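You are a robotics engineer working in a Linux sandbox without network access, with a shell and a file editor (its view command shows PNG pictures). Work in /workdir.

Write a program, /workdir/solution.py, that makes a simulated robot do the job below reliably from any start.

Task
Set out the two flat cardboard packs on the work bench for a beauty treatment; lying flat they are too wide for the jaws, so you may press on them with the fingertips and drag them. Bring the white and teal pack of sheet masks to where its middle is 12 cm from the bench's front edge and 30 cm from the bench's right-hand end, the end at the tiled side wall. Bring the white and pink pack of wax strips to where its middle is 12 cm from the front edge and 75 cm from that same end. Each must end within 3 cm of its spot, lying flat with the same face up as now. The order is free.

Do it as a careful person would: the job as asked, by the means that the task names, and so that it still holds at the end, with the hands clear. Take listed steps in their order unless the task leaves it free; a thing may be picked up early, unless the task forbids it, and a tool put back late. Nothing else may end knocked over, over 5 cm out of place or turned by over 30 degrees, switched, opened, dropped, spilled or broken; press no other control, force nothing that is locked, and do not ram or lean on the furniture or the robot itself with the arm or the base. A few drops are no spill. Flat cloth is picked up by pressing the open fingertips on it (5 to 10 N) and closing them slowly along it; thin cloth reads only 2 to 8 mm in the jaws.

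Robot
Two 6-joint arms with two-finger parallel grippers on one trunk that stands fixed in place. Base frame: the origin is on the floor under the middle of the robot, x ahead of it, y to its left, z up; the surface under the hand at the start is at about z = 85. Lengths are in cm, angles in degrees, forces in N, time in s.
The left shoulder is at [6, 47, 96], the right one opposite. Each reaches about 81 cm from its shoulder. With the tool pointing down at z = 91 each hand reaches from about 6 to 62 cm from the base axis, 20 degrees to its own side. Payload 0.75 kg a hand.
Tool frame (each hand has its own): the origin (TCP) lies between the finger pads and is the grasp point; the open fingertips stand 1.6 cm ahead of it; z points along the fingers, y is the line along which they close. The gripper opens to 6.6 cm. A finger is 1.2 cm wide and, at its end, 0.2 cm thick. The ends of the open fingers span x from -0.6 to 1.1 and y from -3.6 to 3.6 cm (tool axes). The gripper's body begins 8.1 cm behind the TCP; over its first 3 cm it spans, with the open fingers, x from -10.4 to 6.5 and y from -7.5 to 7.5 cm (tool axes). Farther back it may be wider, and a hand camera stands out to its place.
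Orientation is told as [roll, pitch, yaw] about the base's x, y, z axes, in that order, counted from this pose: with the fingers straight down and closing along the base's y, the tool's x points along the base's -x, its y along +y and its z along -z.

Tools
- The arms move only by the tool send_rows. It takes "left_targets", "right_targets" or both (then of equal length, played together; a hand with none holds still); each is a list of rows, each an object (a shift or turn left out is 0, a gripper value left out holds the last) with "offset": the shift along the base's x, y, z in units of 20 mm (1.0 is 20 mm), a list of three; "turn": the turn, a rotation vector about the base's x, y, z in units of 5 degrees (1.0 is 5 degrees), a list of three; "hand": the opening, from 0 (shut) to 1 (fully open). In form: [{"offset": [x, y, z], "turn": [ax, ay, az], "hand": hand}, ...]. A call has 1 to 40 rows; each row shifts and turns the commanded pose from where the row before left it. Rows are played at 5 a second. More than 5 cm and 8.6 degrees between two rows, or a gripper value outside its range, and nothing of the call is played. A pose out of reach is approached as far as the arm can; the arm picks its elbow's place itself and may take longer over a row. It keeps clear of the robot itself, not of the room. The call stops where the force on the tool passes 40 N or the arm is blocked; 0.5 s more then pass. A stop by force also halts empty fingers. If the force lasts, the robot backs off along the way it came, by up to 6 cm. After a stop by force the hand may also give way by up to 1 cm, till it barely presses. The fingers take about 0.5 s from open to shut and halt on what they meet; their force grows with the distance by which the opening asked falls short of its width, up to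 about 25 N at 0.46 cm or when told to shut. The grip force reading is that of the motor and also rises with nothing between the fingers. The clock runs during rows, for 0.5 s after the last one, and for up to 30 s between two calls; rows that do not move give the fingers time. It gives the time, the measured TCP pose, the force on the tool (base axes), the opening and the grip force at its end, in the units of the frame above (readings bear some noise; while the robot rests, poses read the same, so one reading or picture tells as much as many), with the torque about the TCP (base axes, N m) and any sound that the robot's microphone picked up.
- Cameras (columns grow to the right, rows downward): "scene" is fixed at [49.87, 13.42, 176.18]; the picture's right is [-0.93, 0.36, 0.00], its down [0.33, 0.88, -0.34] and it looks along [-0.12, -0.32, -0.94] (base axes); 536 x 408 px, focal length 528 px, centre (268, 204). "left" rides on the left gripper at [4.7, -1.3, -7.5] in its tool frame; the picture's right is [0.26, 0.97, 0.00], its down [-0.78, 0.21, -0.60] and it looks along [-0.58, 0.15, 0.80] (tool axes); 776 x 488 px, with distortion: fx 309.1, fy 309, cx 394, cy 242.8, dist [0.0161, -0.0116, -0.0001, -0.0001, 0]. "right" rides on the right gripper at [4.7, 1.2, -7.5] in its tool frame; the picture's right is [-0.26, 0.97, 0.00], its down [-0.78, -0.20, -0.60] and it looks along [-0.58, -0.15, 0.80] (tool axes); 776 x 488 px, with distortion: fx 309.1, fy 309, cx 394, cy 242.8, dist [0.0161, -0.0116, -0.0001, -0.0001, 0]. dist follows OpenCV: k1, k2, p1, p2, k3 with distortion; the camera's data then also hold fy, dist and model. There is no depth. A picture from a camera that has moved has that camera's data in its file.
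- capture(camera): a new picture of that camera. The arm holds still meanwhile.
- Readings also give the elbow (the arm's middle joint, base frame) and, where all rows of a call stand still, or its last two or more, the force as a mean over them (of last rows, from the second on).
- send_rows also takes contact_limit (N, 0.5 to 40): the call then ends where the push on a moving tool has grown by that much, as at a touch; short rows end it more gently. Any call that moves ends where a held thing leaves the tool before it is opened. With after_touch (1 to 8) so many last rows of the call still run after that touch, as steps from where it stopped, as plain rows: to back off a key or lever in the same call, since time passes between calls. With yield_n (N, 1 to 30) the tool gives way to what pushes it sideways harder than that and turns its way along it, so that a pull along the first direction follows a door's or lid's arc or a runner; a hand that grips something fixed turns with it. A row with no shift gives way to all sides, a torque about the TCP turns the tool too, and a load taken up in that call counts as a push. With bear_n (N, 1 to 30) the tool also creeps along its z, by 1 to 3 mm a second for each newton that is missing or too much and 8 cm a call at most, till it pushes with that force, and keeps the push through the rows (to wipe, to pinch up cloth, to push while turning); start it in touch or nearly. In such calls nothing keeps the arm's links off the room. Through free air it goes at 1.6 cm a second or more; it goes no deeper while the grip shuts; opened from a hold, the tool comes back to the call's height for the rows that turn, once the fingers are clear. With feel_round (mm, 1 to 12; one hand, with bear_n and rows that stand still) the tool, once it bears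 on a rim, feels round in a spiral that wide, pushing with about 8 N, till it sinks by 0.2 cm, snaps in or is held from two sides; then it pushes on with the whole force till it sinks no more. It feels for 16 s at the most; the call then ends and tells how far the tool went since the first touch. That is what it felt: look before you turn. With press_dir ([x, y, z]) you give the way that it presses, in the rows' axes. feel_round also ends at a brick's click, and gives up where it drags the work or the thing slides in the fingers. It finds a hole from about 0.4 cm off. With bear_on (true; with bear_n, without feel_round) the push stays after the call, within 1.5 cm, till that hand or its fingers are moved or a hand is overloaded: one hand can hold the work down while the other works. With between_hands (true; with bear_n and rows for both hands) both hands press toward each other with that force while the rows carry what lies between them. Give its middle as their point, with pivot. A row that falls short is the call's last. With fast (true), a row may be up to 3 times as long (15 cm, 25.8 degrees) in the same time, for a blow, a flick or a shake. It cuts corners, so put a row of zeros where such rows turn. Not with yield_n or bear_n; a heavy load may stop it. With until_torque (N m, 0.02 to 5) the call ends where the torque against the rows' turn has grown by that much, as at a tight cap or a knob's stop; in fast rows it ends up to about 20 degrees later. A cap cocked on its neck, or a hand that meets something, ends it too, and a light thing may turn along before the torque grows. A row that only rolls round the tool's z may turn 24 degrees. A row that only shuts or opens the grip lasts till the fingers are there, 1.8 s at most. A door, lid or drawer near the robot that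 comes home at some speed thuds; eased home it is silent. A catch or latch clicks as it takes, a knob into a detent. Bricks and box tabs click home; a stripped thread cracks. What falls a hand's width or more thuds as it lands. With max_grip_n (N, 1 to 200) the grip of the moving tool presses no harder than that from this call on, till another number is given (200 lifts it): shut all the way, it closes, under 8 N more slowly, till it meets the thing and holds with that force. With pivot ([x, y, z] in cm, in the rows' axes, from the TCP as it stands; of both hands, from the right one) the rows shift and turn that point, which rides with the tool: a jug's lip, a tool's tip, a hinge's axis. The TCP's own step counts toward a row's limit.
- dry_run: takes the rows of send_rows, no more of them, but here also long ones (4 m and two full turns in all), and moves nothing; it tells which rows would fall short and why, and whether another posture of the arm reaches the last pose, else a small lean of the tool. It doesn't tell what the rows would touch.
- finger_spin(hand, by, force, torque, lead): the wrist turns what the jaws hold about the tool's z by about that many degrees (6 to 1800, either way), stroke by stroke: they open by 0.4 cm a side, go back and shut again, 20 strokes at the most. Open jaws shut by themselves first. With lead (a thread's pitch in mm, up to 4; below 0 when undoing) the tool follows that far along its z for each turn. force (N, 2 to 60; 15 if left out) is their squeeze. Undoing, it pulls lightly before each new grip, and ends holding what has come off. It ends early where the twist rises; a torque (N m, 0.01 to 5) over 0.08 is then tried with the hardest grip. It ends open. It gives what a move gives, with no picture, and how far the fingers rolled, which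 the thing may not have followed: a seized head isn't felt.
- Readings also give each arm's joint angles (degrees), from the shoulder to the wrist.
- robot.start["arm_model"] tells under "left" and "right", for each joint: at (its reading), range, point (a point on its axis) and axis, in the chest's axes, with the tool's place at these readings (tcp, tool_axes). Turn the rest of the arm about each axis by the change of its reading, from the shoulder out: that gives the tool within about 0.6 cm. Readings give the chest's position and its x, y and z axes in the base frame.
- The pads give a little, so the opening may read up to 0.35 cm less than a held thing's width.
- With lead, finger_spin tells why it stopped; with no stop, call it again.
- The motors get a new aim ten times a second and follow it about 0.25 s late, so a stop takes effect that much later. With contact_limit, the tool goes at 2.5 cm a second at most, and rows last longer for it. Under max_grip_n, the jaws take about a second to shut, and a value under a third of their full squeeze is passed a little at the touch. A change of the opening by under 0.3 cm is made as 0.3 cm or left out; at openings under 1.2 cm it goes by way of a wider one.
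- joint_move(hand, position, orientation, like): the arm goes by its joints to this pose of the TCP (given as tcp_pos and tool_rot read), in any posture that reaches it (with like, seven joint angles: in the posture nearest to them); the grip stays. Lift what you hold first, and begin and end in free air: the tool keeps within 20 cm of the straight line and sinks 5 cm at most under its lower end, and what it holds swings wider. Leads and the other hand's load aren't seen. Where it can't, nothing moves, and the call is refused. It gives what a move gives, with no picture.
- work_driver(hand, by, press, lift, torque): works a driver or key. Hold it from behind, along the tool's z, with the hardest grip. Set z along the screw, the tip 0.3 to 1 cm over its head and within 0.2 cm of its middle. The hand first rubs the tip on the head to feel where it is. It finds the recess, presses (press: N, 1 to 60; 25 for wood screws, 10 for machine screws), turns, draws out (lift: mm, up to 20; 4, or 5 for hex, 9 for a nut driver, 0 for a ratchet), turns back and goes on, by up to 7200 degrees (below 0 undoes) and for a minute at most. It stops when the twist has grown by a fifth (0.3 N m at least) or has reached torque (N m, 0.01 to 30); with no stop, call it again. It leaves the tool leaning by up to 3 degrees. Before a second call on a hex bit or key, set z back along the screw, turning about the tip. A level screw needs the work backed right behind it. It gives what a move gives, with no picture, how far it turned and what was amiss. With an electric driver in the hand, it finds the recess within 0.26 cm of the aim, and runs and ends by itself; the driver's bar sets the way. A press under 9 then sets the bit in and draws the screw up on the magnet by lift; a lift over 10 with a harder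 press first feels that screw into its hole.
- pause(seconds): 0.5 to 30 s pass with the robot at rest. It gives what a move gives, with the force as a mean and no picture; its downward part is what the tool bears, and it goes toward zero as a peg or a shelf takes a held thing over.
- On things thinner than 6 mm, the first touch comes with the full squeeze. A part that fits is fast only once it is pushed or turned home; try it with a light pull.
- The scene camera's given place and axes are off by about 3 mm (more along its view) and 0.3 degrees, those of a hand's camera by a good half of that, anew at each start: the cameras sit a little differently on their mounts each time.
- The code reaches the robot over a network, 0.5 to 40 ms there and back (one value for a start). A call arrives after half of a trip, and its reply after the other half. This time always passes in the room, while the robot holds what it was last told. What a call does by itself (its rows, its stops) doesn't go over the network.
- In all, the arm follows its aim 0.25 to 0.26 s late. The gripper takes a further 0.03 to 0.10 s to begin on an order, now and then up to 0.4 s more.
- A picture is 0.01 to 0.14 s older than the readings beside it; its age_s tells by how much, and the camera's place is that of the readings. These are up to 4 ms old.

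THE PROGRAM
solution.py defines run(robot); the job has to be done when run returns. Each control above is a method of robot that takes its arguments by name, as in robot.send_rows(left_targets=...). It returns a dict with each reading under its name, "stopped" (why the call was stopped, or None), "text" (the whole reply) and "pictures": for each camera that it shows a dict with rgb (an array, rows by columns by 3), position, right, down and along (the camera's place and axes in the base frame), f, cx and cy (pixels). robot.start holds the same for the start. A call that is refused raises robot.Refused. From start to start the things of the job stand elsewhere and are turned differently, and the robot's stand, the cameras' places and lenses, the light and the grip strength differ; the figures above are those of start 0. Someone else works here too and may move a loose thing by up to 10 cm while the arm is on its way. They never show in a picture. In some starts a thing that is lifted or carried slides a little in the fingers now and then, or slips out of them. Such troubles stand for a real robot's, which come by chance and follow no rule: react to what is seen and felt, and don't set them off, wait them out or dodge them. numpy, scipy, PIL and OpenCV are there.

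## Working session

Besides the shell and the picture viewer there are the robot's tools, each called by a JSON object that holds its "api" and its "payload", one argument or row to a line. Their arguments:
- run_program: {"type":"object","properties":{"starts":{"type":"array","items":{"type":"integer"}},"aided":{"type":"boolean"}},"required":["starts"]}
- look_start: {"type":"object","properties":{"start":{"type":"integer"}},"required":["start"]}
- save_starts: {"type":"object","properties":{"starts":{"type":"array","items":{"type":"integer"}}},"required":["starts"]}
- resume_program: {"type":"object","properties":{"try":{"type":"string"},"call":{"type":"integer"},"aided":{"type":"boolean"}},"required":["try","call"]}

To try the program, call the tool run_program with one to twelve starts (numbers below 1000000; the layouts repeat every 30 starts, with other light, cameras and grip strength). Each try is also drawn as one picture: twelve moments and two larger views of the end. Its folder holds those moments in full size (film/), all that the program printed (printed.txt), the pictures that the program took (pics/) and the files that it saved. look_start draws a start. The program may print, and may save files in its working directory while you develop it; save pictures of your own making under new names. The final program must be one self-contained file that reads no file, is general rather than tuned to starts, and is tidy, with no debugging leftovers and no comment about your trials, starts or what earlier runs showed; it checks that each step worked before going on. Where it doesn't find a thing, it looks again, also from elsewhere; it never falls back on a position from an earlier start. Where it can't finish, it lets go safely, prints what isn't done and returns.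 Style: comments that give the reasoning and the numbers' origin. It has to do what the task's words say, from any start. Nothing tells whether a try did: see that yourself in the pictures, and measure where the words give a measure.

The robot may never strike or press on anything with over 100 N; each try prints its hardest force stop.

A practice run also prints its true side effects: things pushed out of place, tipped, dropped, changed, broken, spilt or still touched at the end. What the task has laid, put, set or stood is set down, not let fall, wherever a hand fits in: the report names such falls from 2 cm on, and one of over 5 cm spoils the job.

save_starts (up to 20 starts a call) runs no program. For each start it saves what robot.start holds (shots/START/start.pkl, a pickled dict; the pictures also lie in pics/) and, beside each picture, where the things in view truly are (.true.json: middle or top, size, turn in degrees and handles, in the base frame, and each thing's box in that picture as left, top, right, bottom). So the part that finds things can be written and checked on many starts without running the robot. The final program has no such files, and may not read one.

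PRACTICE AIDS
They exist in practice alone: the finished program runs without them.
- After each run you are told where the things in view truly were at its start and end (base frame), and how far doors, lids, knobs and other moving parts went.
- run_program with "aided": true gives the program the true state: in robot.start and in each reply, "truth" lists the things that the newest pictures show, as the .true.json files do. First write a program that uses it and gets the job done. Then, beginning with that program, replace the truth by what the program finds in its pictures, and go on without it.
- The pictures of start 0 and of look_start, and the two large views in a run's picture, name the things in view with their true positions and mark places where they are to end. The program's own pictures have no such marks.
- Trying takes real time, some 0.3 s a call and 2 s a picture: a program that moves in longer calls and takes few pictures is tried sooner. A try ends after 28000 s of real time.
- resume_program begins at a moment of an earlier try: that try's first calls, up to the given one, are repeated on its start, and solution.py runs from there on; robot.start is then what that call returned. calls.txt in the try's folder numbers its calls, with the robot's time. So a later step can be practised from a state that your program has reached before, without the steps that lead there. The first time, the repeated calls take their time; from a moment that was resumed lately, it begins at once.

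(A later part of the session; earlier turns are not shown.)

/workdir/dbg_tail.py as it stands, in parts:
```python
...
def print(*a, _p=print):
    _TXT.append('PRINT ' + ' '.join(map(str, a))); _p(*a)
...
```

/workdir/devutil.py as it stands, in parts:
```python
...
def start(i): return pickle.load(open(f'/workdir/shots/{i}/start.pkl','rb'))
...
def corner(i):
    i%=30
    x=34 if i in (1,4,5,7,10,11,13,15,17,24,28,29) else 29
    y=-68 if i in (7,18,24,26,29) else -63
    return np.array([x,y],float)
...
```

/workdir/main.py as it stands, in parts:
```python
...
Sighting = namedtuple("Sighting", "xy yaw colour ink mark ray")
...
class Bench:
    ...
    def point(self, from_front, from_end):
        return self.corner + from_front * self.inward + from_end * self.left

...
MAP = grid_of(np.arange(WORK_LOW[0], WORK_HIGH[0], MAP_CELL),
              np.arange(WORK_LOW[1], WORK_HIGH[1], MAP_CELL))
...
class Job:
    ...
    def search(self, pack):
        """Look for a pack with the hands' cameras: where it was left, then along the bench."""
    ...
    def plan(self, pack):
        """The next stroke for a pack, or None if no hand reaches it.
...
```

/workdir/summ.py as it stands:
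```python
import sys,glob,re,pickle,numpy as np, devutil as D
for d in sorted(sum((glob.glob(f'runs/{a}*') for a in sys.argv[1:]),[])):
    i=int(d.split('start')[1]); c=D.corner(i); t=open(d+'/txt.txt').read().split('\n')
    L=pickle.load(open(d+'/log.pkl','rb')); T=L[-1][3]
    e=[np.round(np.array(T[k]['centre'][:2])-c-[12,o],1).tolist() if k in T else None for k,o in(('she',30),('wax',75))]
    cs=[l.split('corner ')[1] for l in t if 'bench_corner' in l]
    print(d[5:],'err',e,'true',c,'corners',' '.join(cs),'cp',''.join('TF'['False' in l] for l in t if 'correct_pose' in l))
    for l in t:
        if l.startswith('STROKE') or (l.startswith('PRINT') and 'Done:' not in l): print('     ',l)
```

```bash
cd /workdir; python3 summ.py 014 | grep -v "grip \[0. 0.\].*cost 1.0"; python3 - <<'E'
import glob,re,numpy as np,pickle
# forces, moves by the other person
mx=[]
for d in sorted(glob.glob('runs/01[234]*')+glob.glob('runs/008*')):
    t=open(d+'/txt.txt').read().split('\n')
    F=[(np.linalg.norm(eval(re.search(r' F (\[.*?\])',l).group(1))),l) for l in t if ' F [' in l]
    mx.append((max(F)[0],d,max(F)[1][:150]))
    prev=None; bear=False
    for l in t:
        if ' bear ' in l: bear=True
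        if 'cap#' in l:
            T={k:(np.array(c),y) for k,c,y in eval(l[l.index('['):])}
            if prev and not bear:
                for k in T:
                    if k in prev and np.linalg.norm(T[k][0]-prev[k][0])>2.5: print(d[5:],k,prev[k][0],'->',T[k][0],T[k][1],round(np.linalg.norm(T[k][0]-prev[k][0]),1),l.split()[0])
            prev=T; bear=False
for m in sorted(mx)[-4:]: print(m)
E
```

```text
014_start402 err [[-0.3, 0.3], [-0.5, 0.0]] true [ 29. -63.] corners [28.8, -63.2] [28.8, -63.5] [28.7, -63.5] cp TTT
014_start407 err [[-0.5, 0.4], [-0.7, 0.2]] true [ 34. -63.] corners [33.1, -63.5] [33.1, -63.5] [33.1, -63.5] [33.1, -63.7] cp TTTT
014_start409 err [[-0.4, 0.5], [-0.5, 0.4]] true [ 29. -63.] corners [29.1, -62.5] [29.1, -62.7] [29.1, -62.7] [29.1, -62.7] cp TTTT
      PRINT The sheet masks lie elsewhere now; aiming anew.
014_start410 err [[-0.5, -0.6], [-0.7, 0.0]] true [ 29. -63.] corners [28.5, -63.2] [28.5, -63.0] [28.5, -63.1] cp TTT
      PRINT The sheet masks lie elsewhere now; aiming anew.
014_start414 err [[-0.2, -0.2], [-0.6, 0.0]] true [ 34. -68.] corners [33.6, -68.5] [33.6, -68.3] [33.6, -68.4] [33.6, -68.5] cp TTTT
014_start416 err [[-0.3, 0.5], [-0.6, 0.8]] true [ 29. -68.] corners [28.0, -67.0] [28.0, -66.7] [28.0, -66.8] [28.0, -66.6] cp TTTT
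014_start417 err [[-0.4, 1.0], [-0.3, 1.0]] true [ 29. -63.] corners [28.6, -62.2] [28.6, -62.4] [28.6, -62.2] [28.6, -62.4] cp TTTT
      PRINT The sheet masks lie elsewhere now; aiming anew.
014_start418 err [[0.3, -0.5], [-0.2, 0.2]] true [ 34. -63.] corners [34.0, -63.5] [34.0, -63.7] [34.0, -64.0] cp TTT
      PRINT The sheet masks lie elsewhere now; aiming anew.
014_start419 err [[0.1, -0.6], [-0.7, -0.2]] true [ 34. -68.] corners [33.6, -67.9] [33.6, -67.7] [33.6, -67.7] [33.6, -67.7] cp TTTT
      PRINT The sheet masks lie elsewhere now; aiming anew.
014_start427 err [[-0.3, 0.6], [-0.5, 0.1]] true [ 34. -68.] corners [33.7, -67.7] [33.7, -67.9] [33.7, -68.0] cp TTT
014_start452 err [[-0.3, 0.6], [-0.5, 0.5]] true [ 29. -63.] corners [29.1, -62.5] [29.2, -62.5] [29.1, -62.5] cp TTT
014_start457 err [[-0.3, 0.7], [-0.6, 0.6]] true [ 34. -68.] corners [33.8, -67.0] [33.8, -66.9] [33.8, -66.7] cp TTT
008_start17 she [ 53.  -25.4] -> [ 46.6 -27.8] -90.0 6.8 cap#3
008_start29 she [ 43.5 -30.1] -> [ 49.9 -26.5] -92.0 7.3 cap#3
008_start4 she [ 52.6 -23.9] -> [ 57.3 -27.6] -89.0 6.0 cap#3
012_start14 wax [44.9  0.7] -> [50.5 -7.4] -91.0 9.8 cap#11
012_start28 she [ 52.9 -27.5] -> [ 47.6 -31.4] -87.0 6.6 cap#3
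012_start33 she [ 37.3 -17.9] -> [ 45.4 -18.4] -91.0 8.1 cap#3
012_start5 she [ 53.6 -23.8] -> [ 58.5 -28.7] -88.0 6.9 cap#4
013_start222 she [ 43.7 -21.5] -> [ 36.6 -23.2] -90.0 7.3 cap#3
013_start303 she [ 37.3 -17.9] -> [ 40.6 -12.9] -88.0 6.0 cap#3
013_start316 she [ 39.7 -22.9] -> [ 40.  -30.5] -91.0 7.6 cap#3
013_start323 she [ 49.2 -18.8] -> [ 46.3 -10.7] -91.0 8.6 cap#3
014_start409 she [ 36.9 -20.9] -> [ 40.3 -27.9] -91.0 7.8 cap#3
014_start410 she [ 40.5 -25.7] -> [ 46.9 -24. ] -90.0 6.6 cap#3
014_start417 she [ 38.2 -26.1] -> [ 37.9 -16.3] -90.0 9.8 cap#3
014_start418 she [ 52.9 -27.5] -> [ 60.  -27.5] -90.0 7.1 cap#3
014_start419 she [ 43.5 -30.1] -> [ 42.8 -39.7] -91.0 9.6 cap#3
(np.float64(28.565888748645648), 'runs/012_start39', '51.0 left move [ 6.9 -8.1 -2.9] -> [48.99, -4.67, 92.64] [-0.2, -35.4, -47.9] F [-18.4, 21.6, -3.3] elb 50.0 None')
(np.float64(28.597552342814236), 'runs/012_start37', '51.8 left move [ 6.6 -8.6 -2.7] -> [40.71, -9.49, 92.8] [0.0, -35.5, -52.0] F [-15.1, 24.1, -3.0] elb 54.4 None')
(np.float64(28.629180917378687), 'runs/013_start321', '48.6 left move [ 8.7 -7.2 -2.8] -> [50.62, -2.66, 92.66] [0.1, -35.2, -48.0] F [-19.5, 20.7, -3.3] elb 52.2 None')
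(np.float64(29.88611717838234), 'runs/013_start301', '49.5 left move [ 7.8 -8.  -2.7] -> [47.78, -4.92, 92.8] [-0.3, -35.3, -46.5] F [-18.9, 22.9, -3.4] elb 52.5 None')
```

```bash
cd /workdir && python3 - <<'E'
import numpy as np, devutil as D, main as M
class R: pass
for i in (4,0,26):
    r=R(); r.start=D.start(i); J=M.Job(r); c=D.corner(i)
    J.bench.corner=c; J.bench.left=np.array([0,1.]); J.bench.inward=np.array([1.,0]); J.clutter=np.zeros(M.MAP.shape[:2],bool)
    print(i,c,J.right.shoulder,J.right.span)
    for P in M.PACKS:
      for x in (56,58,60,62,64):
        row=''
        for y in range(-40,21,5):
            J.places={P:M.Sighting(np.array([x,y],float),0.,1,1,None,None)}
            s=J.plan(P); row+=(' --- ' if s is None else f" {s.hand.side[0]}{s.grip[0]:+.0f} ")
        print(P.colour,x,row)
E
```

```text
4 [ 34. -63.] [  6.   -47.    96.01] 60.58870117079899
teal 56  r+0  r+0  r+0  r+0  r+0  r+0  r+0  r+0  r-2  l+0  l+0  l+0  l+0 
teal 58  r+0  r+0  r+0  r+0  r+0  r+0  r+0  r+0  r-2  l+0  l+0  l+0  l+0 
teal 60  r+0  r+0  r+0  r+0  r+0  r+0  r+0  r+0  r-5  l+0  l+0  l+0  l+0 
teal 62  r+0  r+0  r+0  r+0  r+0  r+0  r+0  r-2  ---  l-2  l+0  l+0  l+0 
teal 64  r+0  r+0  r+0  r+0  r+0  r+0  r-2  r-5  ---  l-5  l-2  l+0  l+0 
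pink 56  r+0  r+0  r+0  r+0  r+0  r+0  r+0  r+0  l+0  l+0  l+0  l+0  l+0 
pink 58  r+0  r+0  r+0  r+0  r+0  r+0  r+0  r+0  l-2  l+0  l+0  l+0  l+0 
pink 60  r+0  r+0  r+0  r+0  r+0  r+0  r+0  r+0  l-5  l+0  l+0  l+0  l+0 
pink 62  r+0  r+0  r+0  r+0  r+0  r+0  r+0  r-2  ---  l-2  l+0  l+0  l+0 
pink 64  r+0  r+0  r+0  r+0  r+0  r+0  r-2  r-5  ---  l-5  l-2  l+0  l+0 
0 [ 29. -63.] [  5.99 -47.    96.01] 60.582596773889506
teal 56  r+0  r+0  r+0  r+0  r+0  r+0  r+0  r+0  r-2  l+0  l+0  l+0  l+0 
teal 58  r+0  r+0  r+0  r+0  r+0  r+0  r+0  r+0  r-2  l+0  l+0  l+0  l+0 
teal 60  r+0  r+0  r+0  r+0  r+0  r+0  r+0  r+0  r-5  l+0  l+0  l+0  l+0 
teal 62  r+0  r+0  r+0  r+0  r+0  r+0  r+0  r-2  ---  l-2  l+0  l+0  l+0 
teal 64  r+0  r+0  r+0  r+0  r+0  r+0  r-2  r-5  ---  l-5  l-2  l+0  l+0 
pink 56  r+0  r+0  r+0  r+0  r+0  r+0  r+0  r+0  l+0  l+0  l+0  l+0  l+0 
pink 58  r+0  r+0  r+0  r+0  r+0  r+0  r+0  r+0  l-2  l+0  l+0  l+0  l+0 
pink 60  r+0  r+0  r+0  r+0  r+0  r+0  r+0  r+0  l-5  l+0  l+0  l+0  l+0 
pink 62  r+0  r+0  r+0  r+0  r+0  r+0  r+0  r-2  ---  l-2  l+0  l+0  l+0 
pink 64  r+0  r+0  r+0  r+0  r+0  r+0  r-2  r-5  ---  l-5  l-2  l+0  l+0 
26 [ 29. -68.] [  6.   -47.    96.02] 60.588490088754725
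teal 56  r+0  r+0  r+0  r+0  r+0  r+0  r+0  r+0  r-2  l+0  l+0  l+0  l+0 
teal 58  r+0  r+0  r+0  r+0  r+0  r+0  r+0  r+0  r-2  l+0  l+0  l+0  l+0 
teal 60  r+0  r+0  r+0  r+0  r+0  r+0  r+0  r+0  r-5  l+0  l+0  l+0  l+0 
teal 62  r+0  r+0  r+0  r+0  r+0  r+0  r+0  r-2  ---  l-2  l+0  l+0  l+0 
teal 64  r+0  r+0  r+0  r+0  r+0  r+0  r-2  r-5  ---  l-5  l-2  l+0  l+0 
pink 56  r+0  r+0  r+0  r+0  r+0  r+0  r+0  r+0  l+0  l+0  l+0  l+0  l+0 
pink 58  r+0  r+0  r+0  r+0  r+0  r+0  r+0  r+0  l-2  l+0  l+0  l+0  l+0 
pink 60  r+0  r+0  r+0  r+0  r+0  r+0  r+0  r+0  l-5  l+0  l+0  l+0  l+0 
pink 62  r+0  r+0  r+0  r+0  r+0  r+0  r+0  r-2  ---  l-2  l+0  l+0  l+0 
pink 64  r+0  r+0  r+0  r+0  r+0  r+0  r-2  r-5  ---  l-5  l-2  l+0  l+0 
```

```bash
cd /workdir && cat > testA.py <<'E'

# ---- test only: off-centre first strokes, and no front edge from the scene camera
_fe = front_edge
def front_edge(view, places): return None if view.pivot is None else _fe(view, places)
_pl = Job.plan
_done = set()
def _pl2(self, pack):
    s = _pl(self, pack)
    return s._replace(grip=np.array([-5.0, 0.0])) if s and pack not in _done else s
Job.plan = _pl2
_dr = Job.drag
def _dr2(self, s, *a, **k):
    _done.add(s.pack); return _dr(self, s, *a, **k)
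Job.drag = _dr2
E
cat main.py dbg_tail.py testA.py > solution.py
```

```text
(no output)
```

{"api": "run_program", "payload": {
  "starts": [0,4,26,15],
  "aided": true
}}

```text
start 0: the program ran to its end; ended at 104 s after 67 calls; force stops 0; side effects: none; picture: runs/015_start0/film.png
truly, at the start (base frame, cm): sheet masks box middle [48.9, -17.9, 86.7], turned -90.0 degrees; wax strips box middle [47.4, -2.0, 86.5], turned -90.0 degrees; make-up brush middle [61.8, -7.6, 85.8], turned -174.0 degrees; soap end middle [64.0, 5.6, 85.7], turned -40.0 degrees; make-up brush middle [65.3, -7.6, 85.8], turned -174.0 degrees; yellow glass cloth middle [62.0, 22.8, 86.1], its own corners [[56.1, 29.6, 85.3], [55.6, 28.5, 85.8], [54.1, 27.7, 86.0], [56.3, 29.6, 86.8]], 29% lying open; soap end middle [68.0, 6.8, 85.7], turned -65.0 degrees
truly, at the end (base frame, cm): sheet masks box middle [40.0, -32.7, 86.7], turned -80.0 degrees; wax strips box middle [40.3, 12.2, 86.5], turned -90.0 degrees
truly, parts that move: top far right bench drawer slides from 0 (shut) to 380 (open) mm: 0 at the start, 0 to 0 on the way, 0 at the end; make-up brush cleaner start button slides from 0 (shut) to 4 (open) mm: -0 at the start, -0 to -0 on the way, -0 at the end; second far right bench drawer slides from 0 (shut) to 380 (open) mm: 0 at the start, 0 to 0 on the way, 0 at the end; battery tester test button slides from 0 (shut) to 4 (open) mm: -0 at the start, -0 to -0 on the way, -0 at the end; inner right bench door turns from 0 (shut) to 100 (open) degrees: 0 at the start, 0 to 0 on the way, 0 at the end
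Done: the sheet masks lie 11.5 cm from the front edge and 30.1 cm from the right-hand end.
Done: the wax strips lie 11.5 cm from the front edge and 75.1 cm from the right-hand end.

start 4: the program ran to its end; ended at 138 s after 88 calls; force stops 0; side effects: none; picture: runs/015_start4/film.png
truly, at the start (base frame, cm): sheet masks box middle [52.6, -23.9, 86.7], turned -90.0 degrees; wax strips box middle [54.1, -2.9, 86.5], turned -90.0 degrees; soap end middle [69.0, 5.6, 85.7], turned -40.0 degrees; make-up brush middle [66.8, -7.6, 85.8], turned -174.0 degrees; yellow glass cloth middle [67.0, 22.8, 86.1], its own corners [[61.1, 29.6, 85.3], [60.6, 28.6, 85.8], [59.1, 27.8, 86.0], [61.3, 29.6, 86.8]], 29% lying open; make-up brush middle [70.3, -7.6, 85.8], turned -174.0 degrees; soap end middle [73.0, 6.8, 85.7], turned -65.0 degrees; rinsing cup middle [68.0, -38.0, 90.0], turned -90.0 degrees
truly, at the end (base frame, cm): sheet masks box middle [45.5, -33.2, 86.7], turned -74.0 degrees; wax strips box middle [45.0, 11.9, 86.5], turned -89.0 degrees
truly, parts that move: top far right bench drawer slides from 0 (shut) to 380 (open) mm: 0 at the start, 0 to 0 on the way, 0 at the end; make-up brush cleaner start button slides from 0 (shut) to 4 (open) mm: -0 at the start, -0 to -0 on the way, -0 at the end; second far right bench drawer slides from 0 (shut) to 380 (open) mm: 0 at the start, 0 to 0 on the way, 0 at the end
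Done: the sheet masks lie 11.8 cm from the front edge and 30.3 cm from the right-hand end.
Done: the wax strips lie 11.7 cm from the front edge and 75.2 cm from the right-hand end.

start 26: the program ran to its end; ended at 118 s after 75 calls; force stops 0; side effects: none; picture: runs/015_start26/film.png
truly, at the start (base frame, cm): sheet masks box middle [47.9, -30.8, 86.7], turned -90.0 degrees; work bench front top [42.8, 30.0, 85.0], turned -90.0 degrees; wax strips box middle [38.6, -15.7, 86.5], turned -90.0 degrees; rinsing cup middle [63.0, -43.0, 90.0], turned -90.0 degrees; make-up brush middle [61.8, -12.6, 85.8], turned -174.0 degrees; soap end middle [64.0, 0.6, 85.7], turned -40.0 degrees; measuring jug middle [71.0, -30.0, 92.2], turned 110.0 degrees; cleaning sponge middle [63.0, -59.0, 86.6]; make-up brush middle [65.3, -12.6, 85.8], turned -174.0 degrees; yellow glass cloth middle [62.0, 17.8, 86.1], its own corners [[56.1, 24.6, 85.3], [55.6, 23.5, 85.8], [54.1, 22.7, 86.0], [56.3, 24.6, 86.8]], 29% lying open; soap end middle [68.0, 1.8, 85.7], turned -65.0 degrees
truly, at the end (base frame, cm): sheet masks box middle [40.4, -37.6, 86.7], turned -87.0 degrees; work bench front top [42.8, 30.0, 85.0], turned -90.0 degrees; wax strips box middle [40.0, 7.2, 86.5], turned -92.0 degrees
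truly, parts that move: top far right bench drawer slides from 0 (shut) to 380 (open) mm: 0 at the start, 0 to 0 on the way, 0 at the end; water can tap turns from 0 (shut) to 90 (open) degrees: 0 at the start, 0 to 0 on the way, 0 at the end; second far right bench drawer slides from 0 (shut) to 380 (open) mm: 0 at the start, 0 to 0 on the way, 0 at the end; battery tester test button slides from 0 (shut) to 4 (open) mm: -0 at the start, -0 to -0 on the way, -0 at the end; make-up brush cleaner start button slides from 0 (shut) to 4 (open) mm: -0 at the start, -0 to -0 on the way, -0 at the end
The sheet masks lie elsewhere now; aiming anew.
Done: the sheet masks lie 12.1 cm from the front edge and 30.3 cm from the right-hand end.
Done: the wax strips lie 11.8 cm from the front edge and 75.1 cm from the right-hand end.

start 15: the program ran to its end; ended at 78 s after 50 calls; force stops 0; side effects: none; picture: runs/015_start15/film.png
truly, at the start (base frame, cm): sheet masks box middle [52.8, -12.4, 86.7], turned -90.0 degrees; work bench front top [47.8, 35.0, 85.0], turned -90.0 degrees; wax strips box middle [44.3, 2.7, 86.5], turned -90.0 degrees; rinsing cup middle [68.0, -38.0, 90.0], turned -90.0 degrees; make-up brush middle [66.8, -7.6, 85.8], turned -174.0 degrees; soap end middle [69.0, 5.6, 85.7], turned -40.0 degrees; make-up brush middle [70.3, -7.6, 85.8], turned -174.0 degrees; measuring jug middle [76.0, -25.0, 92.2], turned 110.0 degrees; top far right bench drawer middle [52.5, -38.5, 69.2], slid to 0.0 (shut 0.0, open 38.0); yellow glass cloth middle [67.0, 22.8, 86.1], its own corners [[61.1, 29.6, 85.3], [60.6, 28.6, 85.8], [59.1, 27.8, 86.0], [61.3, 29.6, 86.8]], 29% lying open; soap end middle [73.0, 6.8, 85.7], turned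 -65.0 degrees
truly, at the end (base frame, cm): sheet masks box middle [45.6, -32.0, 86.7], turned -81.0 degrees; work bench front top [47.8, 35.0, 85.0], turned -90.0 degrees; wax strips box middle [45.4, 12.0, 86.5], turned -93.0 degrees
truly, parts that move: top far right bench drawer slides from 0 (shut) to 380 (open) mm: 0 at the start, 0 to 0 on the way, 0 at the end; make-up brush cleaner start button slides from 0 (shut) to 4 (open) mm: -0 at the start, -0 to -0 on the way, -0 at the end; second far right bench drawer slides from 0 (shut) to 380 (open) mm: 0 at the start, 0 to 0 on the way, 0 at the end; inner right bench door turns from 0 (shut) to 100 (open) degrees: 0 at the start, 0 to 0 on the way, 0 at the end
Done: the sheet masks lie 11.7 cm from the front edge and 30.9 cm from the right-hand end.
Done: the wax strips lie 11.6 cm from the front edge and 74.7 cm from the right-hand end.
```

```bash
cd /workdir && python3 summ.py 015; cat > testB.py <<'E'

# ---- test only: scene camera never finds a pack; a made-up obstacle on the straight way
_fp = find_pack
def find_pack(view, pack, near=None): return None if view.pivot is None else _fp(view, pack, near)
_cm = clutter_map
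def clutter_map(view, bench, places):
    return _cm(view, bench, places) | (np.linalg.norm(MAP - bench.point(24.5, 29.0), axis=-1) < 3.0)
E
cat main.py dbg_tail.py testB.py > solution.py
```

```text
015_start0 err [[-1.0, 0.3], [-0.7, 0.2]] true [ 29. -63.] corners [28.0, -62.8] [27.9, -62.8] [28.0, -63.0] cp TTTFF
      STROKE teal right grip [-5.  0.] route [[48.8, -18.0], [40.1, -32.8]] cost 1.0
      STROKE teal right grip [0. 0.] route [[40.0, -31.7], [40.3, -32.9]] cost 1.0
      STROKE pink left grip [-5.  0.] route [[47.3, -2.0], [40.7, 12.0]] cost 1.0
015_start15 err [[-0.4, 1.0], [-0.6, 0.0]] true [ 34. -63.] corners [33.7, -63.0] [33.5, -63.2] cp TTFF
      STROKE teal right grip [-5.  0.] route [[52.6, -12.7], [45.7, -33.0]] cost 1.0
      STROKE pink left grip [-5.  0.] route [[44.1, 2.3], [45.7, 11.9]] cost 1.0
015_start26 err [[-0.6, 0.4], [-1.0, 0.2]] true [ 29. -68.] corners [28.0, -67.7] [28.0, -67.8] [28.4, -67.7] cp TTTFF
      STROKE teal right grip [-5.  0.] route [[47.7, -30.6], [40.1, -37.8]] cost 1.0
      PRINT The sheet masks lie elsewhere now; aiming anew.
      STROKE pink right grip [-5.  0.] route [[38.5, -15.6], [40.1, 0.0]] cost 1.0
      STROKE pink left grip [0. 0.] route [[40.7, -0.5], [40.1, 7.2]] cost 1.0
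015_start4 err [[-0.5, -0.2], [-1.0, -0.1]] true [ 34. -63.] corners [34.5, -63.7] [34.5, -63.3] [34.5, -63.2] cp TTTFFFF
      STROKE teal right grip [-5.  0.] route [[53.2, -23.6], [46.2, -33.6]] cost 1.0
      STROKE teal right grip [0. 0.] route [[46.3, -31.9], [46.2, -33.4]] cost 1.0
      STROKE pink right grip [-5.  0.] route [[54.7, -2.7], [46.0, 0.0]] cost 1.0
      STROKE pink left grip [0. 0.] route [[46.2, -0.5], [45.9, 11.8]] cost 1.0
```

{"api": "run_program", "payload": {
  "starts": [8,11,15,29],
  "aided": true
}}

```text
start 8: the program ran to its end; ended at 134 s after 70 calls; force stops 0; side effects: none; picture: runs/016_start8/film.png
truly, at the start (base frame, cm): sheet masks box middle [50.5, -16.8, 86.7], turned -90.0 degrees; work bench front top [42.8, 35.0, 85.0], turned -90.0 degrees; wax strips box middle [48.3, 6.1, 86.5], turned -90.0 degrees; make-up brush middle [61.8, -7.6, 85.8], turned -174.0 degrees; rinsing cup middle [63.0, -38.0, 90.0], turned -90.0 degrees; make-up brush middle [65.3, -7.6, 85.8], turned -174.0 degrees; measuring jug middle [71.0, -25.0, 92.2], turned 110.0 degrees; soap end middle [64.0, 5.6, 85.7], turned -40.0 degrees; yellow glass cloth middle [62.0, 22.8, 86.1], its own corners [[56.1, 29.6, 85.3], [55.6, 28.6, 85.8], [54.1, 27.8, 86.0], [56.3, 29.6, 86.8]], 29% lying open; top far right bench drawer middle [47.5, -38.5, 69.2], slid to 0.0 (shut 0.0, open 38.0); soap end middle [68.0, 6.8, 85.7], turned -65.0 degrees
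truly, at the end (base frame, cm): sheet masks box middle [41.5, -32.0, 86.7], turned -93.0 degrees; work bench front top [42.8, 35.0, 85.0], turned -90.0 degrees; wax strips box middle [41.7, 12.8, 86.5], turned -89.0 degrees
truly, parts that move: top far right bench drawer slides from 0 (shut) to 380 (open) mm: 0 at the start, 0 to 0 on the way, 0 at the end; make-up brush cleaner start button slides from 0 (shut) to 4 (open) mm: -0 at the start, -0 to -0 on the way, -0 at the end; battery tester test button slides from 0 (shut) to 4 (open) mm: -0 at the start, -0 to -0 on the way, -0 at the end; battery tester contact flap turns from 0 (shut) to 100 (open) degrees: 100 at the start, 100 to 100 on the way, 100 at the end
Done: the sheet masks lie 12.0 cm from the front edge and 30.3 cm from the right-hand end.
Done: the wax strips lie 12.6 cm from the front edge and 75.5 cm from the right-hand end.

start 11: the program ran to its end; ended at 181 s after 92 calls; force stops 0; side effects: none; picture: runs/016_start11/film.png
truly, at the start (base frame, cm): sheet masks box middle [48.6, -24.7, 86.7], turned -90.0 degrees; work bench front top [47.8, 35.0, 85.0], turned -90.0 degrees; wax strips box middle [53.4, 9.9, 86.5], turned -90.0 degrees; rinsing cup middle [68.0, -38.0, 90.0], turned -90.0 degrees; cleaning sponge middle [68.0, -54.0, 86.6]; top far right bench drawer middle [52.5, -38.5, 69.2], slid to 0.0 (shut 0.0, open 38.0); measuring jug middle [76.0, -25.0, 92.2], turned 110.0 degrees; make-up brush middle [66.8, -7.6, 85.8], turned -174.0 degrees; soap end middle [69.0, 5.6, 85.7], turned -40.0 degrees
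truly, at the end (base frame, cm): sheet masks box middle [45.4, -32.5, 86.7], turned -91.0 degrees; work bench front top [47.8, 35.0, 85.0], turned -90.0 degrees; wax strips box middle [45.3, 11.1, 86.5], turned -90.0 degrees
truly, parts that move: top far right bench drawer slides from 0 (shut) to 380 (open) mm: 0 at the start, 0 to 0 on the way, 0 at the end; battery tester test button slides from 0 (shut) to 4 (open) mm: -0 at the start, -0 to -0 on the way, -0 at the end; battery tester contact flap turns from 0 (shut) to 100 (open) degrees: 100 at the start, 100 to 100 on the way, 100 at the end; make-up brush cleaner start button slides from 0 (shut) to 4 (open) mm: -0 at the start, -0 to -0 on the way, -0 at the end
Done: the sheet masks lie 11.8 cm from the front edge and 30.6 cm from the right-hand end.
Done: the wax strips lie 12.5 cm from the front edge and 75.7 cm from the right-hand end.

start 15: the program ran to its end; ended at 145 s after 76 calls; force stops 0; side effects: none; picture: runs/016_start15/film.png
truly, at the start (base frame, cm): sheet masks box middle [52.8, -12.4, 86.7], turned -90.0 degrees; work bench front top [47.8, 35.0, 85.0], turned -90.0 degrees; wax strips box middle [44.3, 2.7, 86.5], turned -90.0 degrees; rinsing cup middle [68.0, -38.0, 90.0], turned -90.0 degrees; make-up brush middle [66.8, -7.6, 85.8], turned -174.0 degrees; soap end middle [69.0, 5.6, 85.7], turned -40.0 degrees; make-up brush middle [70.3, -7.6, 85.8], turned -174.0 degrees; measuring jug middle [76.0, -25.0, 92.2], turned 110.0 degrees; top far right bench drawer middle [52.5, -38.5, 69.2], slid to 0.0 (shut 0.0, open 38.0); yellow glass cloth middle [67.0, 22.8, 86.1], its own corners [[61.1, 29.6, 85.3], [60.6, 28.6, 85.8], [59.1, 27.8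, 86.0], [61.3, 29.6, 86.8]], 29% lying open; soap end middle [73.0, 6.8, 85.7], turned -65.0 degrees
truly, at the end (base frame, cm): sheet masks box middle [45.2, -32.8, 86.7], turned -90.0 degrees; work bench front top [47.8, 35.0, 85.0], turned -90.0 degrees; wax strips box middle [45.2, 11.1, 86.5], turned -90.0 degrees
truly, parts that move: top far right bench drawer slides from 0 (shut) to 380 (open) mm: 0 at the start, 0 to 0 on the way, 0 at the end; make-up brush cleaner start button slides from 0 (shut) to 4 (open) mm: -0 at the start, -0 to -0 on the way, -0 at the end; second far right bench drawer slides from 0 (shut) to 380 (open) mm: 0 at the start, 0 to 0 on the way, 0 at the end; water can tap turns from 0 (shut) to 90 (open) degrees: 0 at the start, 0 to 0 on the way, 0 at the end; battery tester test button slides from 0 (shut) to 4 (open) mm: -0 at the start, -0 to -0 on the way, -0 at the end
The sheet masks lie elsewhere now; aiming anew.
Done: the sheet masks lie 11.6 cm from the front edge and 30.4 cm from the right-hand end.
Done: the wax strips lie 11.6 cm from the front edge and 75.1 cm from the right-hand end.

start 29: the program ran to its end; ended at 179 s after 94 calls; force stops 0; side effects: none; picture: runs/016_start29/film.png
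truly, at the start (base frame, cm): sheet masks box middle [43.5, -30.1, 86.7], turned -90.0 degrees; work bench front top [47.8, 30.0, 85.0], turned -90.0 degrees; wax strips box middle [50.1, -10.5, 86.5], turned -90.0 degrees; vitamin tablet middle [65.0, 47.0, 85.3], turned -90.0 degrees; vitamin tablet middle [65.0, 44.0, 85.3], turned -90.0 degrees; vitamin tablet middle [65.0, 50.0, 85.3], turned -90.0 degrees; sunday lid middle [64.3, 57.8, 87.2], turned to -0.0 degrees (shut 0.0, open 110.0); dosing cup middle [63.8, 34.0, 87.8], turned -90.0 degrees; saturday lid middle [64.3, 60.7, 87.2], turned to -0.0 degrees (shut 0.0, open 110.0); friday lid middle [64.3, 63.6, 87.2], turned to -0.0 degrees (shut 0.0, open 110.0); electric toothbrush button middle [72.3, 56.0, 95.0], slid to -0.0 (shut 0.0, open 0.4); thursday lid middle [64.3, 66.5, 87.2], turned to -0.0 degrees (shut 0.0, open 110.0); weekly pill box middle [64.5, 66.5, 86.0], turned -90.0 degrees; wednesday lid middle [64.3, 69.4, 87.2], turned to -0.0 degrees (shut 0.0, open 110.0); electric toothbrush middle [74.0, 56.0, 96.1], turned -90.0 degrees; rechargeable battery middle [73.1, 46.9, 86.1], turned 94.0 degrees
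truly, at the end (base frame, cm): sheet masks box middle [45.7, -37.2, 86.7], turned -90.0 degrees; work bench front top [47.8, 30.0, 85.0], turned -90.0 degrees; wax strips box middle [45.5, 8.3, 86.5], turned -90.0 degrees
truly, parts that move: sunday lid turns from 0 (shut) to 110 (open) degrees: -0 at the start, -0 to -0 on the way, -0 at the end; saturday lid turns from 0 (shut) to 110 (open) degrees: -0 at the start, -0 to -0 on the way, -0 at the end; friday lid turns from 0 (shut) to 110 (open) degrees: -0 at the start, -0 to -0 on the way, -0 at the end; electric toothbrush button slides from 0 (shut) to 4 (open) mm: -0 at the start, -0 to -0 on the way, -0 at the end; thursday lid turns from 0 (shut) to 110 (open) degrees: -0 at the start, -0 to -0 on the way, -0 at the end; wednesday lid turns from 0 (shut) to 110 (open) degrees: -0 at the start, -0 to -0 on the way, -0 at the end; top far right bench drawer slides from 0 (shut) to 380 (open) mm: 0 at the start, 0 to 0 on the way, 0 at the end; second far right bench drawer slides from 0 (shut) to 380 (open) mm: 0 at the start, 0 to 0 on the way, 0 at the end
Done: the sheet masks lie 11.8 cm from the front edge and 30.4 cm from the right-hand end.
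Done: the wax strips lie 11.6 cm from the front edge and 75.0 cm from the right-hand end.
```

```bash
cd /workdir && python3 summ.py 016; grep -B3 -A3 "correct_pose False" runs/015_start4/txt.txt | cut -c1-170 | head -60
```

```text
016_start11 err [[-0.6, 0.5], [-0.7, -0.9]] true [ 34. -63.] corners [33.5, -63.0] [33.6, -63.5] [33.5, -64.2] [33.6, -63.8] cp TTTT
      STROKE pink left grip [0. 0.] route [[53.4, 9.9], [45.4, 12.0]] cost 1.0
      STROKE teal right grip [0. 0.] route [[48.6, -25.0], [45.5, -33.2]] cost 2.1
      STROKE pink left grip [0. 0.] route [[45.6, 13.3], [45.4, 11.5]] cost 1.0
016_start15 err [[-0.8, 0.2], [-0.8, -0.9]] true [ 34. -63.] corners [33.4, -63.2] [33.4, -63.5] [33.4, -63.5] cp TTT
      STROKE teal right grip [0. 0.] route [[52.7, -13.1], [45.5, -33.3]] cost 1.7
      PRINT The sheet masks lie elsewhere now; aiming anew.
      STROKE pink left grip [0. 0.] route [[44.4, 3.2], [45.7, 11.6]] cost 1.0
016_start29 err [[-0.3, 0.8], [-0.5, 1.3]] true [ 34. -68.] corners [33.7, -67.0] [33.7, -67.0] [33.7, -67.2] [33.7, -66.7] cp TTTT
      STROKE teal right grip [0. 0.] route [[43.2, -29.5], [45.7, -37.0]] cost 1.0
      STROKE pink right grip [0. 0.] route [[49.9, -10.5], [45.8, 0.0]] cost 1.0
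      STROKE pink left grip [0. 0.] route [[46.3, -0.7], [45.8, 8.0]] cost 1.0
016_start8 err [[0.5, 1.0], [0.7, 0.8]] true [ 29. -63.] corners [29.6, -63.0] [29.6, -63.0] [29.6, -63.5] cp TTT
      STROKE pink left grip [0. 0.] route [[47.8, 5.5], [41.5, 12.0]] cost 1.0
      STROKE teal right grip [0. 0.] route [[50.7, -17.4], [41.5, -29.1], [41.5, -33.0]] cost 2.7
  cap#30 right [('she', [45.5, -33.2], -74.0), ('wax', [45.6, -0.6], -89.0)]
    fit_pack teal hand search -> [ 43.3 -30. ] 21 0.99 0.92
    fit_pack pink hand search -> [37.5 -2.5] 2 0.16 0.62
    correct_pose False
    fit_pack teal hand search -> [ 43.3 -30. ] 21 0.99 0.92
    fit_pack pink hand search -> [37.5 -2.5] 2 0.16 0.62
    correct_pose False
STROKE pink left grip [0. 0.] route [[46.2, -0.5], [45.9, 11.8]] cost 1.0
110.2 left move [ 14.9 -36.5 -23.5] -> [38.71, 7.08, 96.86] [-0.5, -30.6, -45.5] F [-9.0, 12.7, -1.6] elb 94.6 None
  cap#31 left [('she', [45.5, -33.2], -74.0), ('wax', [45.6, -0.6], -89.0)]
--
  cap#40 right [('she', [45.5, -33.2], -74.0), ('wax', [45.0, 11.9], -89.0)]
    fit_pack teal hand search -> [ 43.3 -29.5] 20 0.98 0.92
    fit_pack pink hand search -> [66.5 10.7] 0 0.00 0.65
    correct_pose False
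    fit_pack teal hand search -> [ 43.3 -29.5] 20 0.98 0.92
    fit_pack pink hand search -> [66.5 10.7] 0 0.00 0.65
    correct_pose False
PRINT Done: the sheet masks lie 11.8 cm from the front edge and 30.3 cm from the right-hand end.
PRINT Done: the wax strips lie 11.7 cm from the front edge and 75.2 cm from the right-hand end.
```

```bash
cd /workdir && awk 'length>100{print FILENAME": "FNR": "length}' main.py; python3 -m pyflakes main.py 2>&1 | head; sed -n 225,400p main.py
```

```text
main.py: 193: 101
main.py: 296: 102
main.py: 429: 102
main.py: 515: 101
python3.13: No module named pyflakes
            w = seen * area
            a = image - (image * w).sum() / (w.sum() + 1e-6)
            b = want - (want * w).sum() / (w.sum() + 1e-6)
            # A correlation; the small constants make it fade when little of the print shows.
            spread = ((w * a * a).sum() + 0.3) * ((w * b * b).sum() + 1.0)
            matches.append(float((w * a * b).sum() / np.sqrt(spread)))
        return matches, seen * sum(expected)

    def cost(params):
        return 0.004 * np.sum(params[3:] ** 2) - sum(compare(params)[0])

    fits = []
    for x, y, yaw in [guess] if guess else rough_poses(pack, maps, low):
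        first = np.array([x, y, yaw / 5.0] + [0.0] * (0 if view.pivot is None else 3))
        simplex = np.vstack([first, first + 0.6 * np.eye(len(first))])
        fits.append(minimize(cost, first, method="Nelder-Mead",
                             options={"initial_simplex": simplex, "xatol": 0.02, "fatol": 1e-4}))
    best = min(fits, key=lambda fit: fit.fun).x
    matches, shown = compare(best)
    mark = (uv * shown[..., None]).sum(axis=(0, 1)) / (shown.sum() + 1e-6)
    return Sighting(best[:2], 5.0 * best[2], *matches, mark, at_height(on_map(best, mark), top))


def find_pack(view, pack, near=None):
    """The pack, face up, anywhere or round a place; else None. Each of the two matches gives
    1 at most, so colour alone or print alone can't come near the 1.5 asked of their sum."""
    # 22 cm covers half a pack and the 10 cm by which someone may have moved it.
    low, high = (WORK_LOW, WORK_HIGH) if near is None else (near - 22.0, near + 22.0)
    seen = fit_pack(view, pack, low, high)
    return seen if seen.colour + seen.ink > 1.5 else None


def confirm_pack(view, pack, xy, yaw):
    """From close by, whether the pack lies within 2 cm of where it is expected. There the band
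    may be out of the picture or the ink behind a finger, so the two matches count together."""
    seen = fit_pack(view, pack, xy - 14.0, xy + 14.0, guess=(*xy, yaw))
    return seen if seen.colour + seen.ink > 1.15 and distance(seen.xy, xy) < 2.0 else None


# ---------------------------------------------------------------------- finding the bench

def straight_edges(view, places, start, outward, depth, length, max_angle):
    """The long, sharp, straight edges on the bench's plane, in the order met going outward.

    The search starts on the line through `start`, square to `outward`, from length[0] to
    length[1] to the left. The packs at `places` are left out, as their ends may line up like
    an edge. Gives for each edge two points, at the ends of the part that was seen, and by how
    much the tint is cooler beyond the edge (as a difference of logarithms).
    """
    cell, axes = 0.25, np.array([turn2(90) @ outward, outward])
    s, t = np.arange(*length, cell), np.arange(0, depth, cell)
    log, seen = view.sample_bench(start + grid_of(s, t) @ axes, places, 0.5)
    log = against_bench(log, seen)
    grey, cool = log.mean(axis=2), log[..., 1:].mean(axis=2) - log[..., 0]
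    # Where the near side is black, the robot is in the way.
    seen = ndimage.binary_erosion(seen, np.ones((5, 7))) & (np.roll(grey, 4, axis=1) > -1.1)
    # Tint counts more than brightness, since shadows change mainly the brightness.
    tone = cv2.blur(np.dstack([grey, 2.0 * (log - grey[..., None])]), (1, 11))
    step = np.linalg.norm(np.roll(tone, 1, axis=1) - np.roll(tone, -1, axis=1), axis=2)
    # A soft shadow is as steep 1 cm to either side; an edge is not. A step of 5 % is still
    # grain or texture, one of 15 % counts in full.
    sharp = (step - np.minimum(np.roll(step, 4, axis=1), np.roll(step, -4, axis=1))) * seen
    evidence = np.clip((sharp - 0.05) / 0.1, 0, 1)
    rows, from_middle = np.arange(len(s))[:, None], s - s.mean()

    def columns(slope, offsets):
        cols = np.round((offsets + slope * from_middle[:, None]) / cell).astype(int)
        return np.clip(cols, 0, len(t) - 1)

    def score(slope):
        cols = columns(slope, t)
        return evidence[rows, cols].sum(axis=0) / np.maximum(seen[rows, cols].sum(axis=0), len(s) / 3)

    # A line must be an edge over half of what shows of it, and a third of it must show. One
    # that crosses a better line, or comes within 1 cm of it, only borrows from that.
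    slopes = np.tan(np.radians(np.arange(-max_angle, max_angle + 0.1, 0.25)))
    scores, lines = np.array([score(slope) for slope in slopes]), []
    while scores.max() > 0.55:
        i, k = np.unravel_index(scores.argmax(), scores.shape)
        lines.append((t[k], slopes[i]))
        scores[np.abs(t - t[k]) < 1.1 + np.abs(slopes - slopes[i])[:, None] * from_middle[-1]] = 0
    edges = []
    for offset, slope in sorted(lines):
        # Fit the line to the steepest place of each row within 0.5 cm of the rough one.
        cols = columns(slope, offset + np.arange(-2, 3) * cell)
        cols = cols[rows[:, 0], sharp[rows, cols].argmax(axis=1)]
        good = evidence[rows[:, 0], cols] > 0.5
        slope, offset = np.polyfit(from_middle[good], t[cols[good]], 1)
        ends = np.percentile(from_middle[good], [5, 95])
        points = start + np.column_stack([ends + s.mean(), offset + slope * ends]) @ axes
        # The tint is taken over 6 cm to each side, well past the dark gap along the wall.
        near, far = (columns(slope, offset + way * np.arange(0.75, 6, cell)) for way in (-1, 1))
        both = seen[rows, near] & seen[rows, far]
        cooler = np.median((cool[rows, far] - cool[rows, near])[both]) if both.any() else 0.0
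        edges.append((points, cooler))
    return edges


def front_edge(view, places):
    """Two points on the bench's front edge, the left one first, or None. It is the first edge
    on the way from the packs to the robot's own table, which ends at about x = 20. The robot
    faces the bench; 10 degrees allow for its stand and for a hand camera's error."""
    edges = straight_edges(view, places, np.array([45.0, 0.0]), np.array([-1.0, 0.0]), 24.0,
                           (-35.0, 65.0), 10.0)
    return edges[0][0] if edges else None


def bench_corner(view, places, front):
    """The bench's front right corner, or None. The end lies beyond the right shoulder, at the
    first edge where the beige top gives way to the blue-green tiles. They are about 0.1 cooler
    in tint; a shadow or a line of grout has the same tint on both sides."""
    left = unit(front[0] - front[1])
    start = front[1] + left * (-48.0 - front[1, 1]) / left[1]
    for points, cooler in straight_edges(view, places, start, -left, 40.0, (1.0, 24.0), 4.0):
        if cooler > 0.04:
            return start + left * ((points.mean(axis=0) - start) @ left)
    return None


def correct_pose(view, places, front):
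    """Correct a hand camera's pose by the packs and the front edge as they are already known,
    and tell whether they agree. Its given 6 degrees of error are 4 cm on the bench. Two of the
    three must show; `front` may be None."""
    sightings = {pack: find_pack(view, pack, place.xy) for pack, place in places.items()}
    sightings = {pack: seen for pack, seen in sightings.items() if seen}
    edge = None if front is None else front_edge(view, sightings)
    if len(sightings) + (edge is not None) < 2:
        return False

    def misfit(params):
        origin = view.position + params[3:]
        rotation = Rotation.from_rotvec(params[:3], degrees=True)

        def lands(point):
            ray = rotation.apply(point - view.position)
            return (origin + ray * (point[2] - origin[2]) / ray[2])[:2]

        errors = []
        for pack, seen in sightings.items():
            errors += list(lands(seen.ray) - places[pack].xy - turn2(places[pack].yaw) @ seen.mark)
        if edge is not None:
            inward = turn2(-90) @ unit(front[0] - front[1])
            errors += [(lands(point) - front[0]) @ inward for point in at_height(edge, BENCH_Z)]
        # Each term is in units of its likely error: 0.3 cm, then 4 degrees and 0.7 cm.
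        return np.r_[np.array(errors) / 0.3, params[:3] / 4.0, params[3:] / 0.7]

    fit = least_squares(misfit, np.zeros(6))
    if np.abs(fit.fun).max() > 3.0:
        return False
    view.position = view.position + fit.x[3:]
    view.axes = Rotation.from_rotvec(fit.x[:3], degrees=True).apply(view.axes)
    return True


class Bench:
    """The bench's corner and direction, as the median of all measurements so far."""

    def __init__(self):
        self.corners, self.lefts = [], []

    def measure(self, view, places, front):
        """Add what a view shows; where `front` is None, the view must show that edge too."""
        front = front_edge(view, places) if front is None else front
        corner = None if front is None else bench_corner(view, places, front)
        if corner is None:
            return
        self.corners.append(corner)
        self.lefts.append(unit(front[0] - front[1]))
        self.corner = np.median(self.corners, axis=0)
        self.left = unit(np.median(self.lefts, axis=0))
        self.inward = turn2(-90) @ self.left

    def point(self, from_front, from_end):
        return self.corner + from_front * self.inward + from_end * self.left

    def measures(self, xy):
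```

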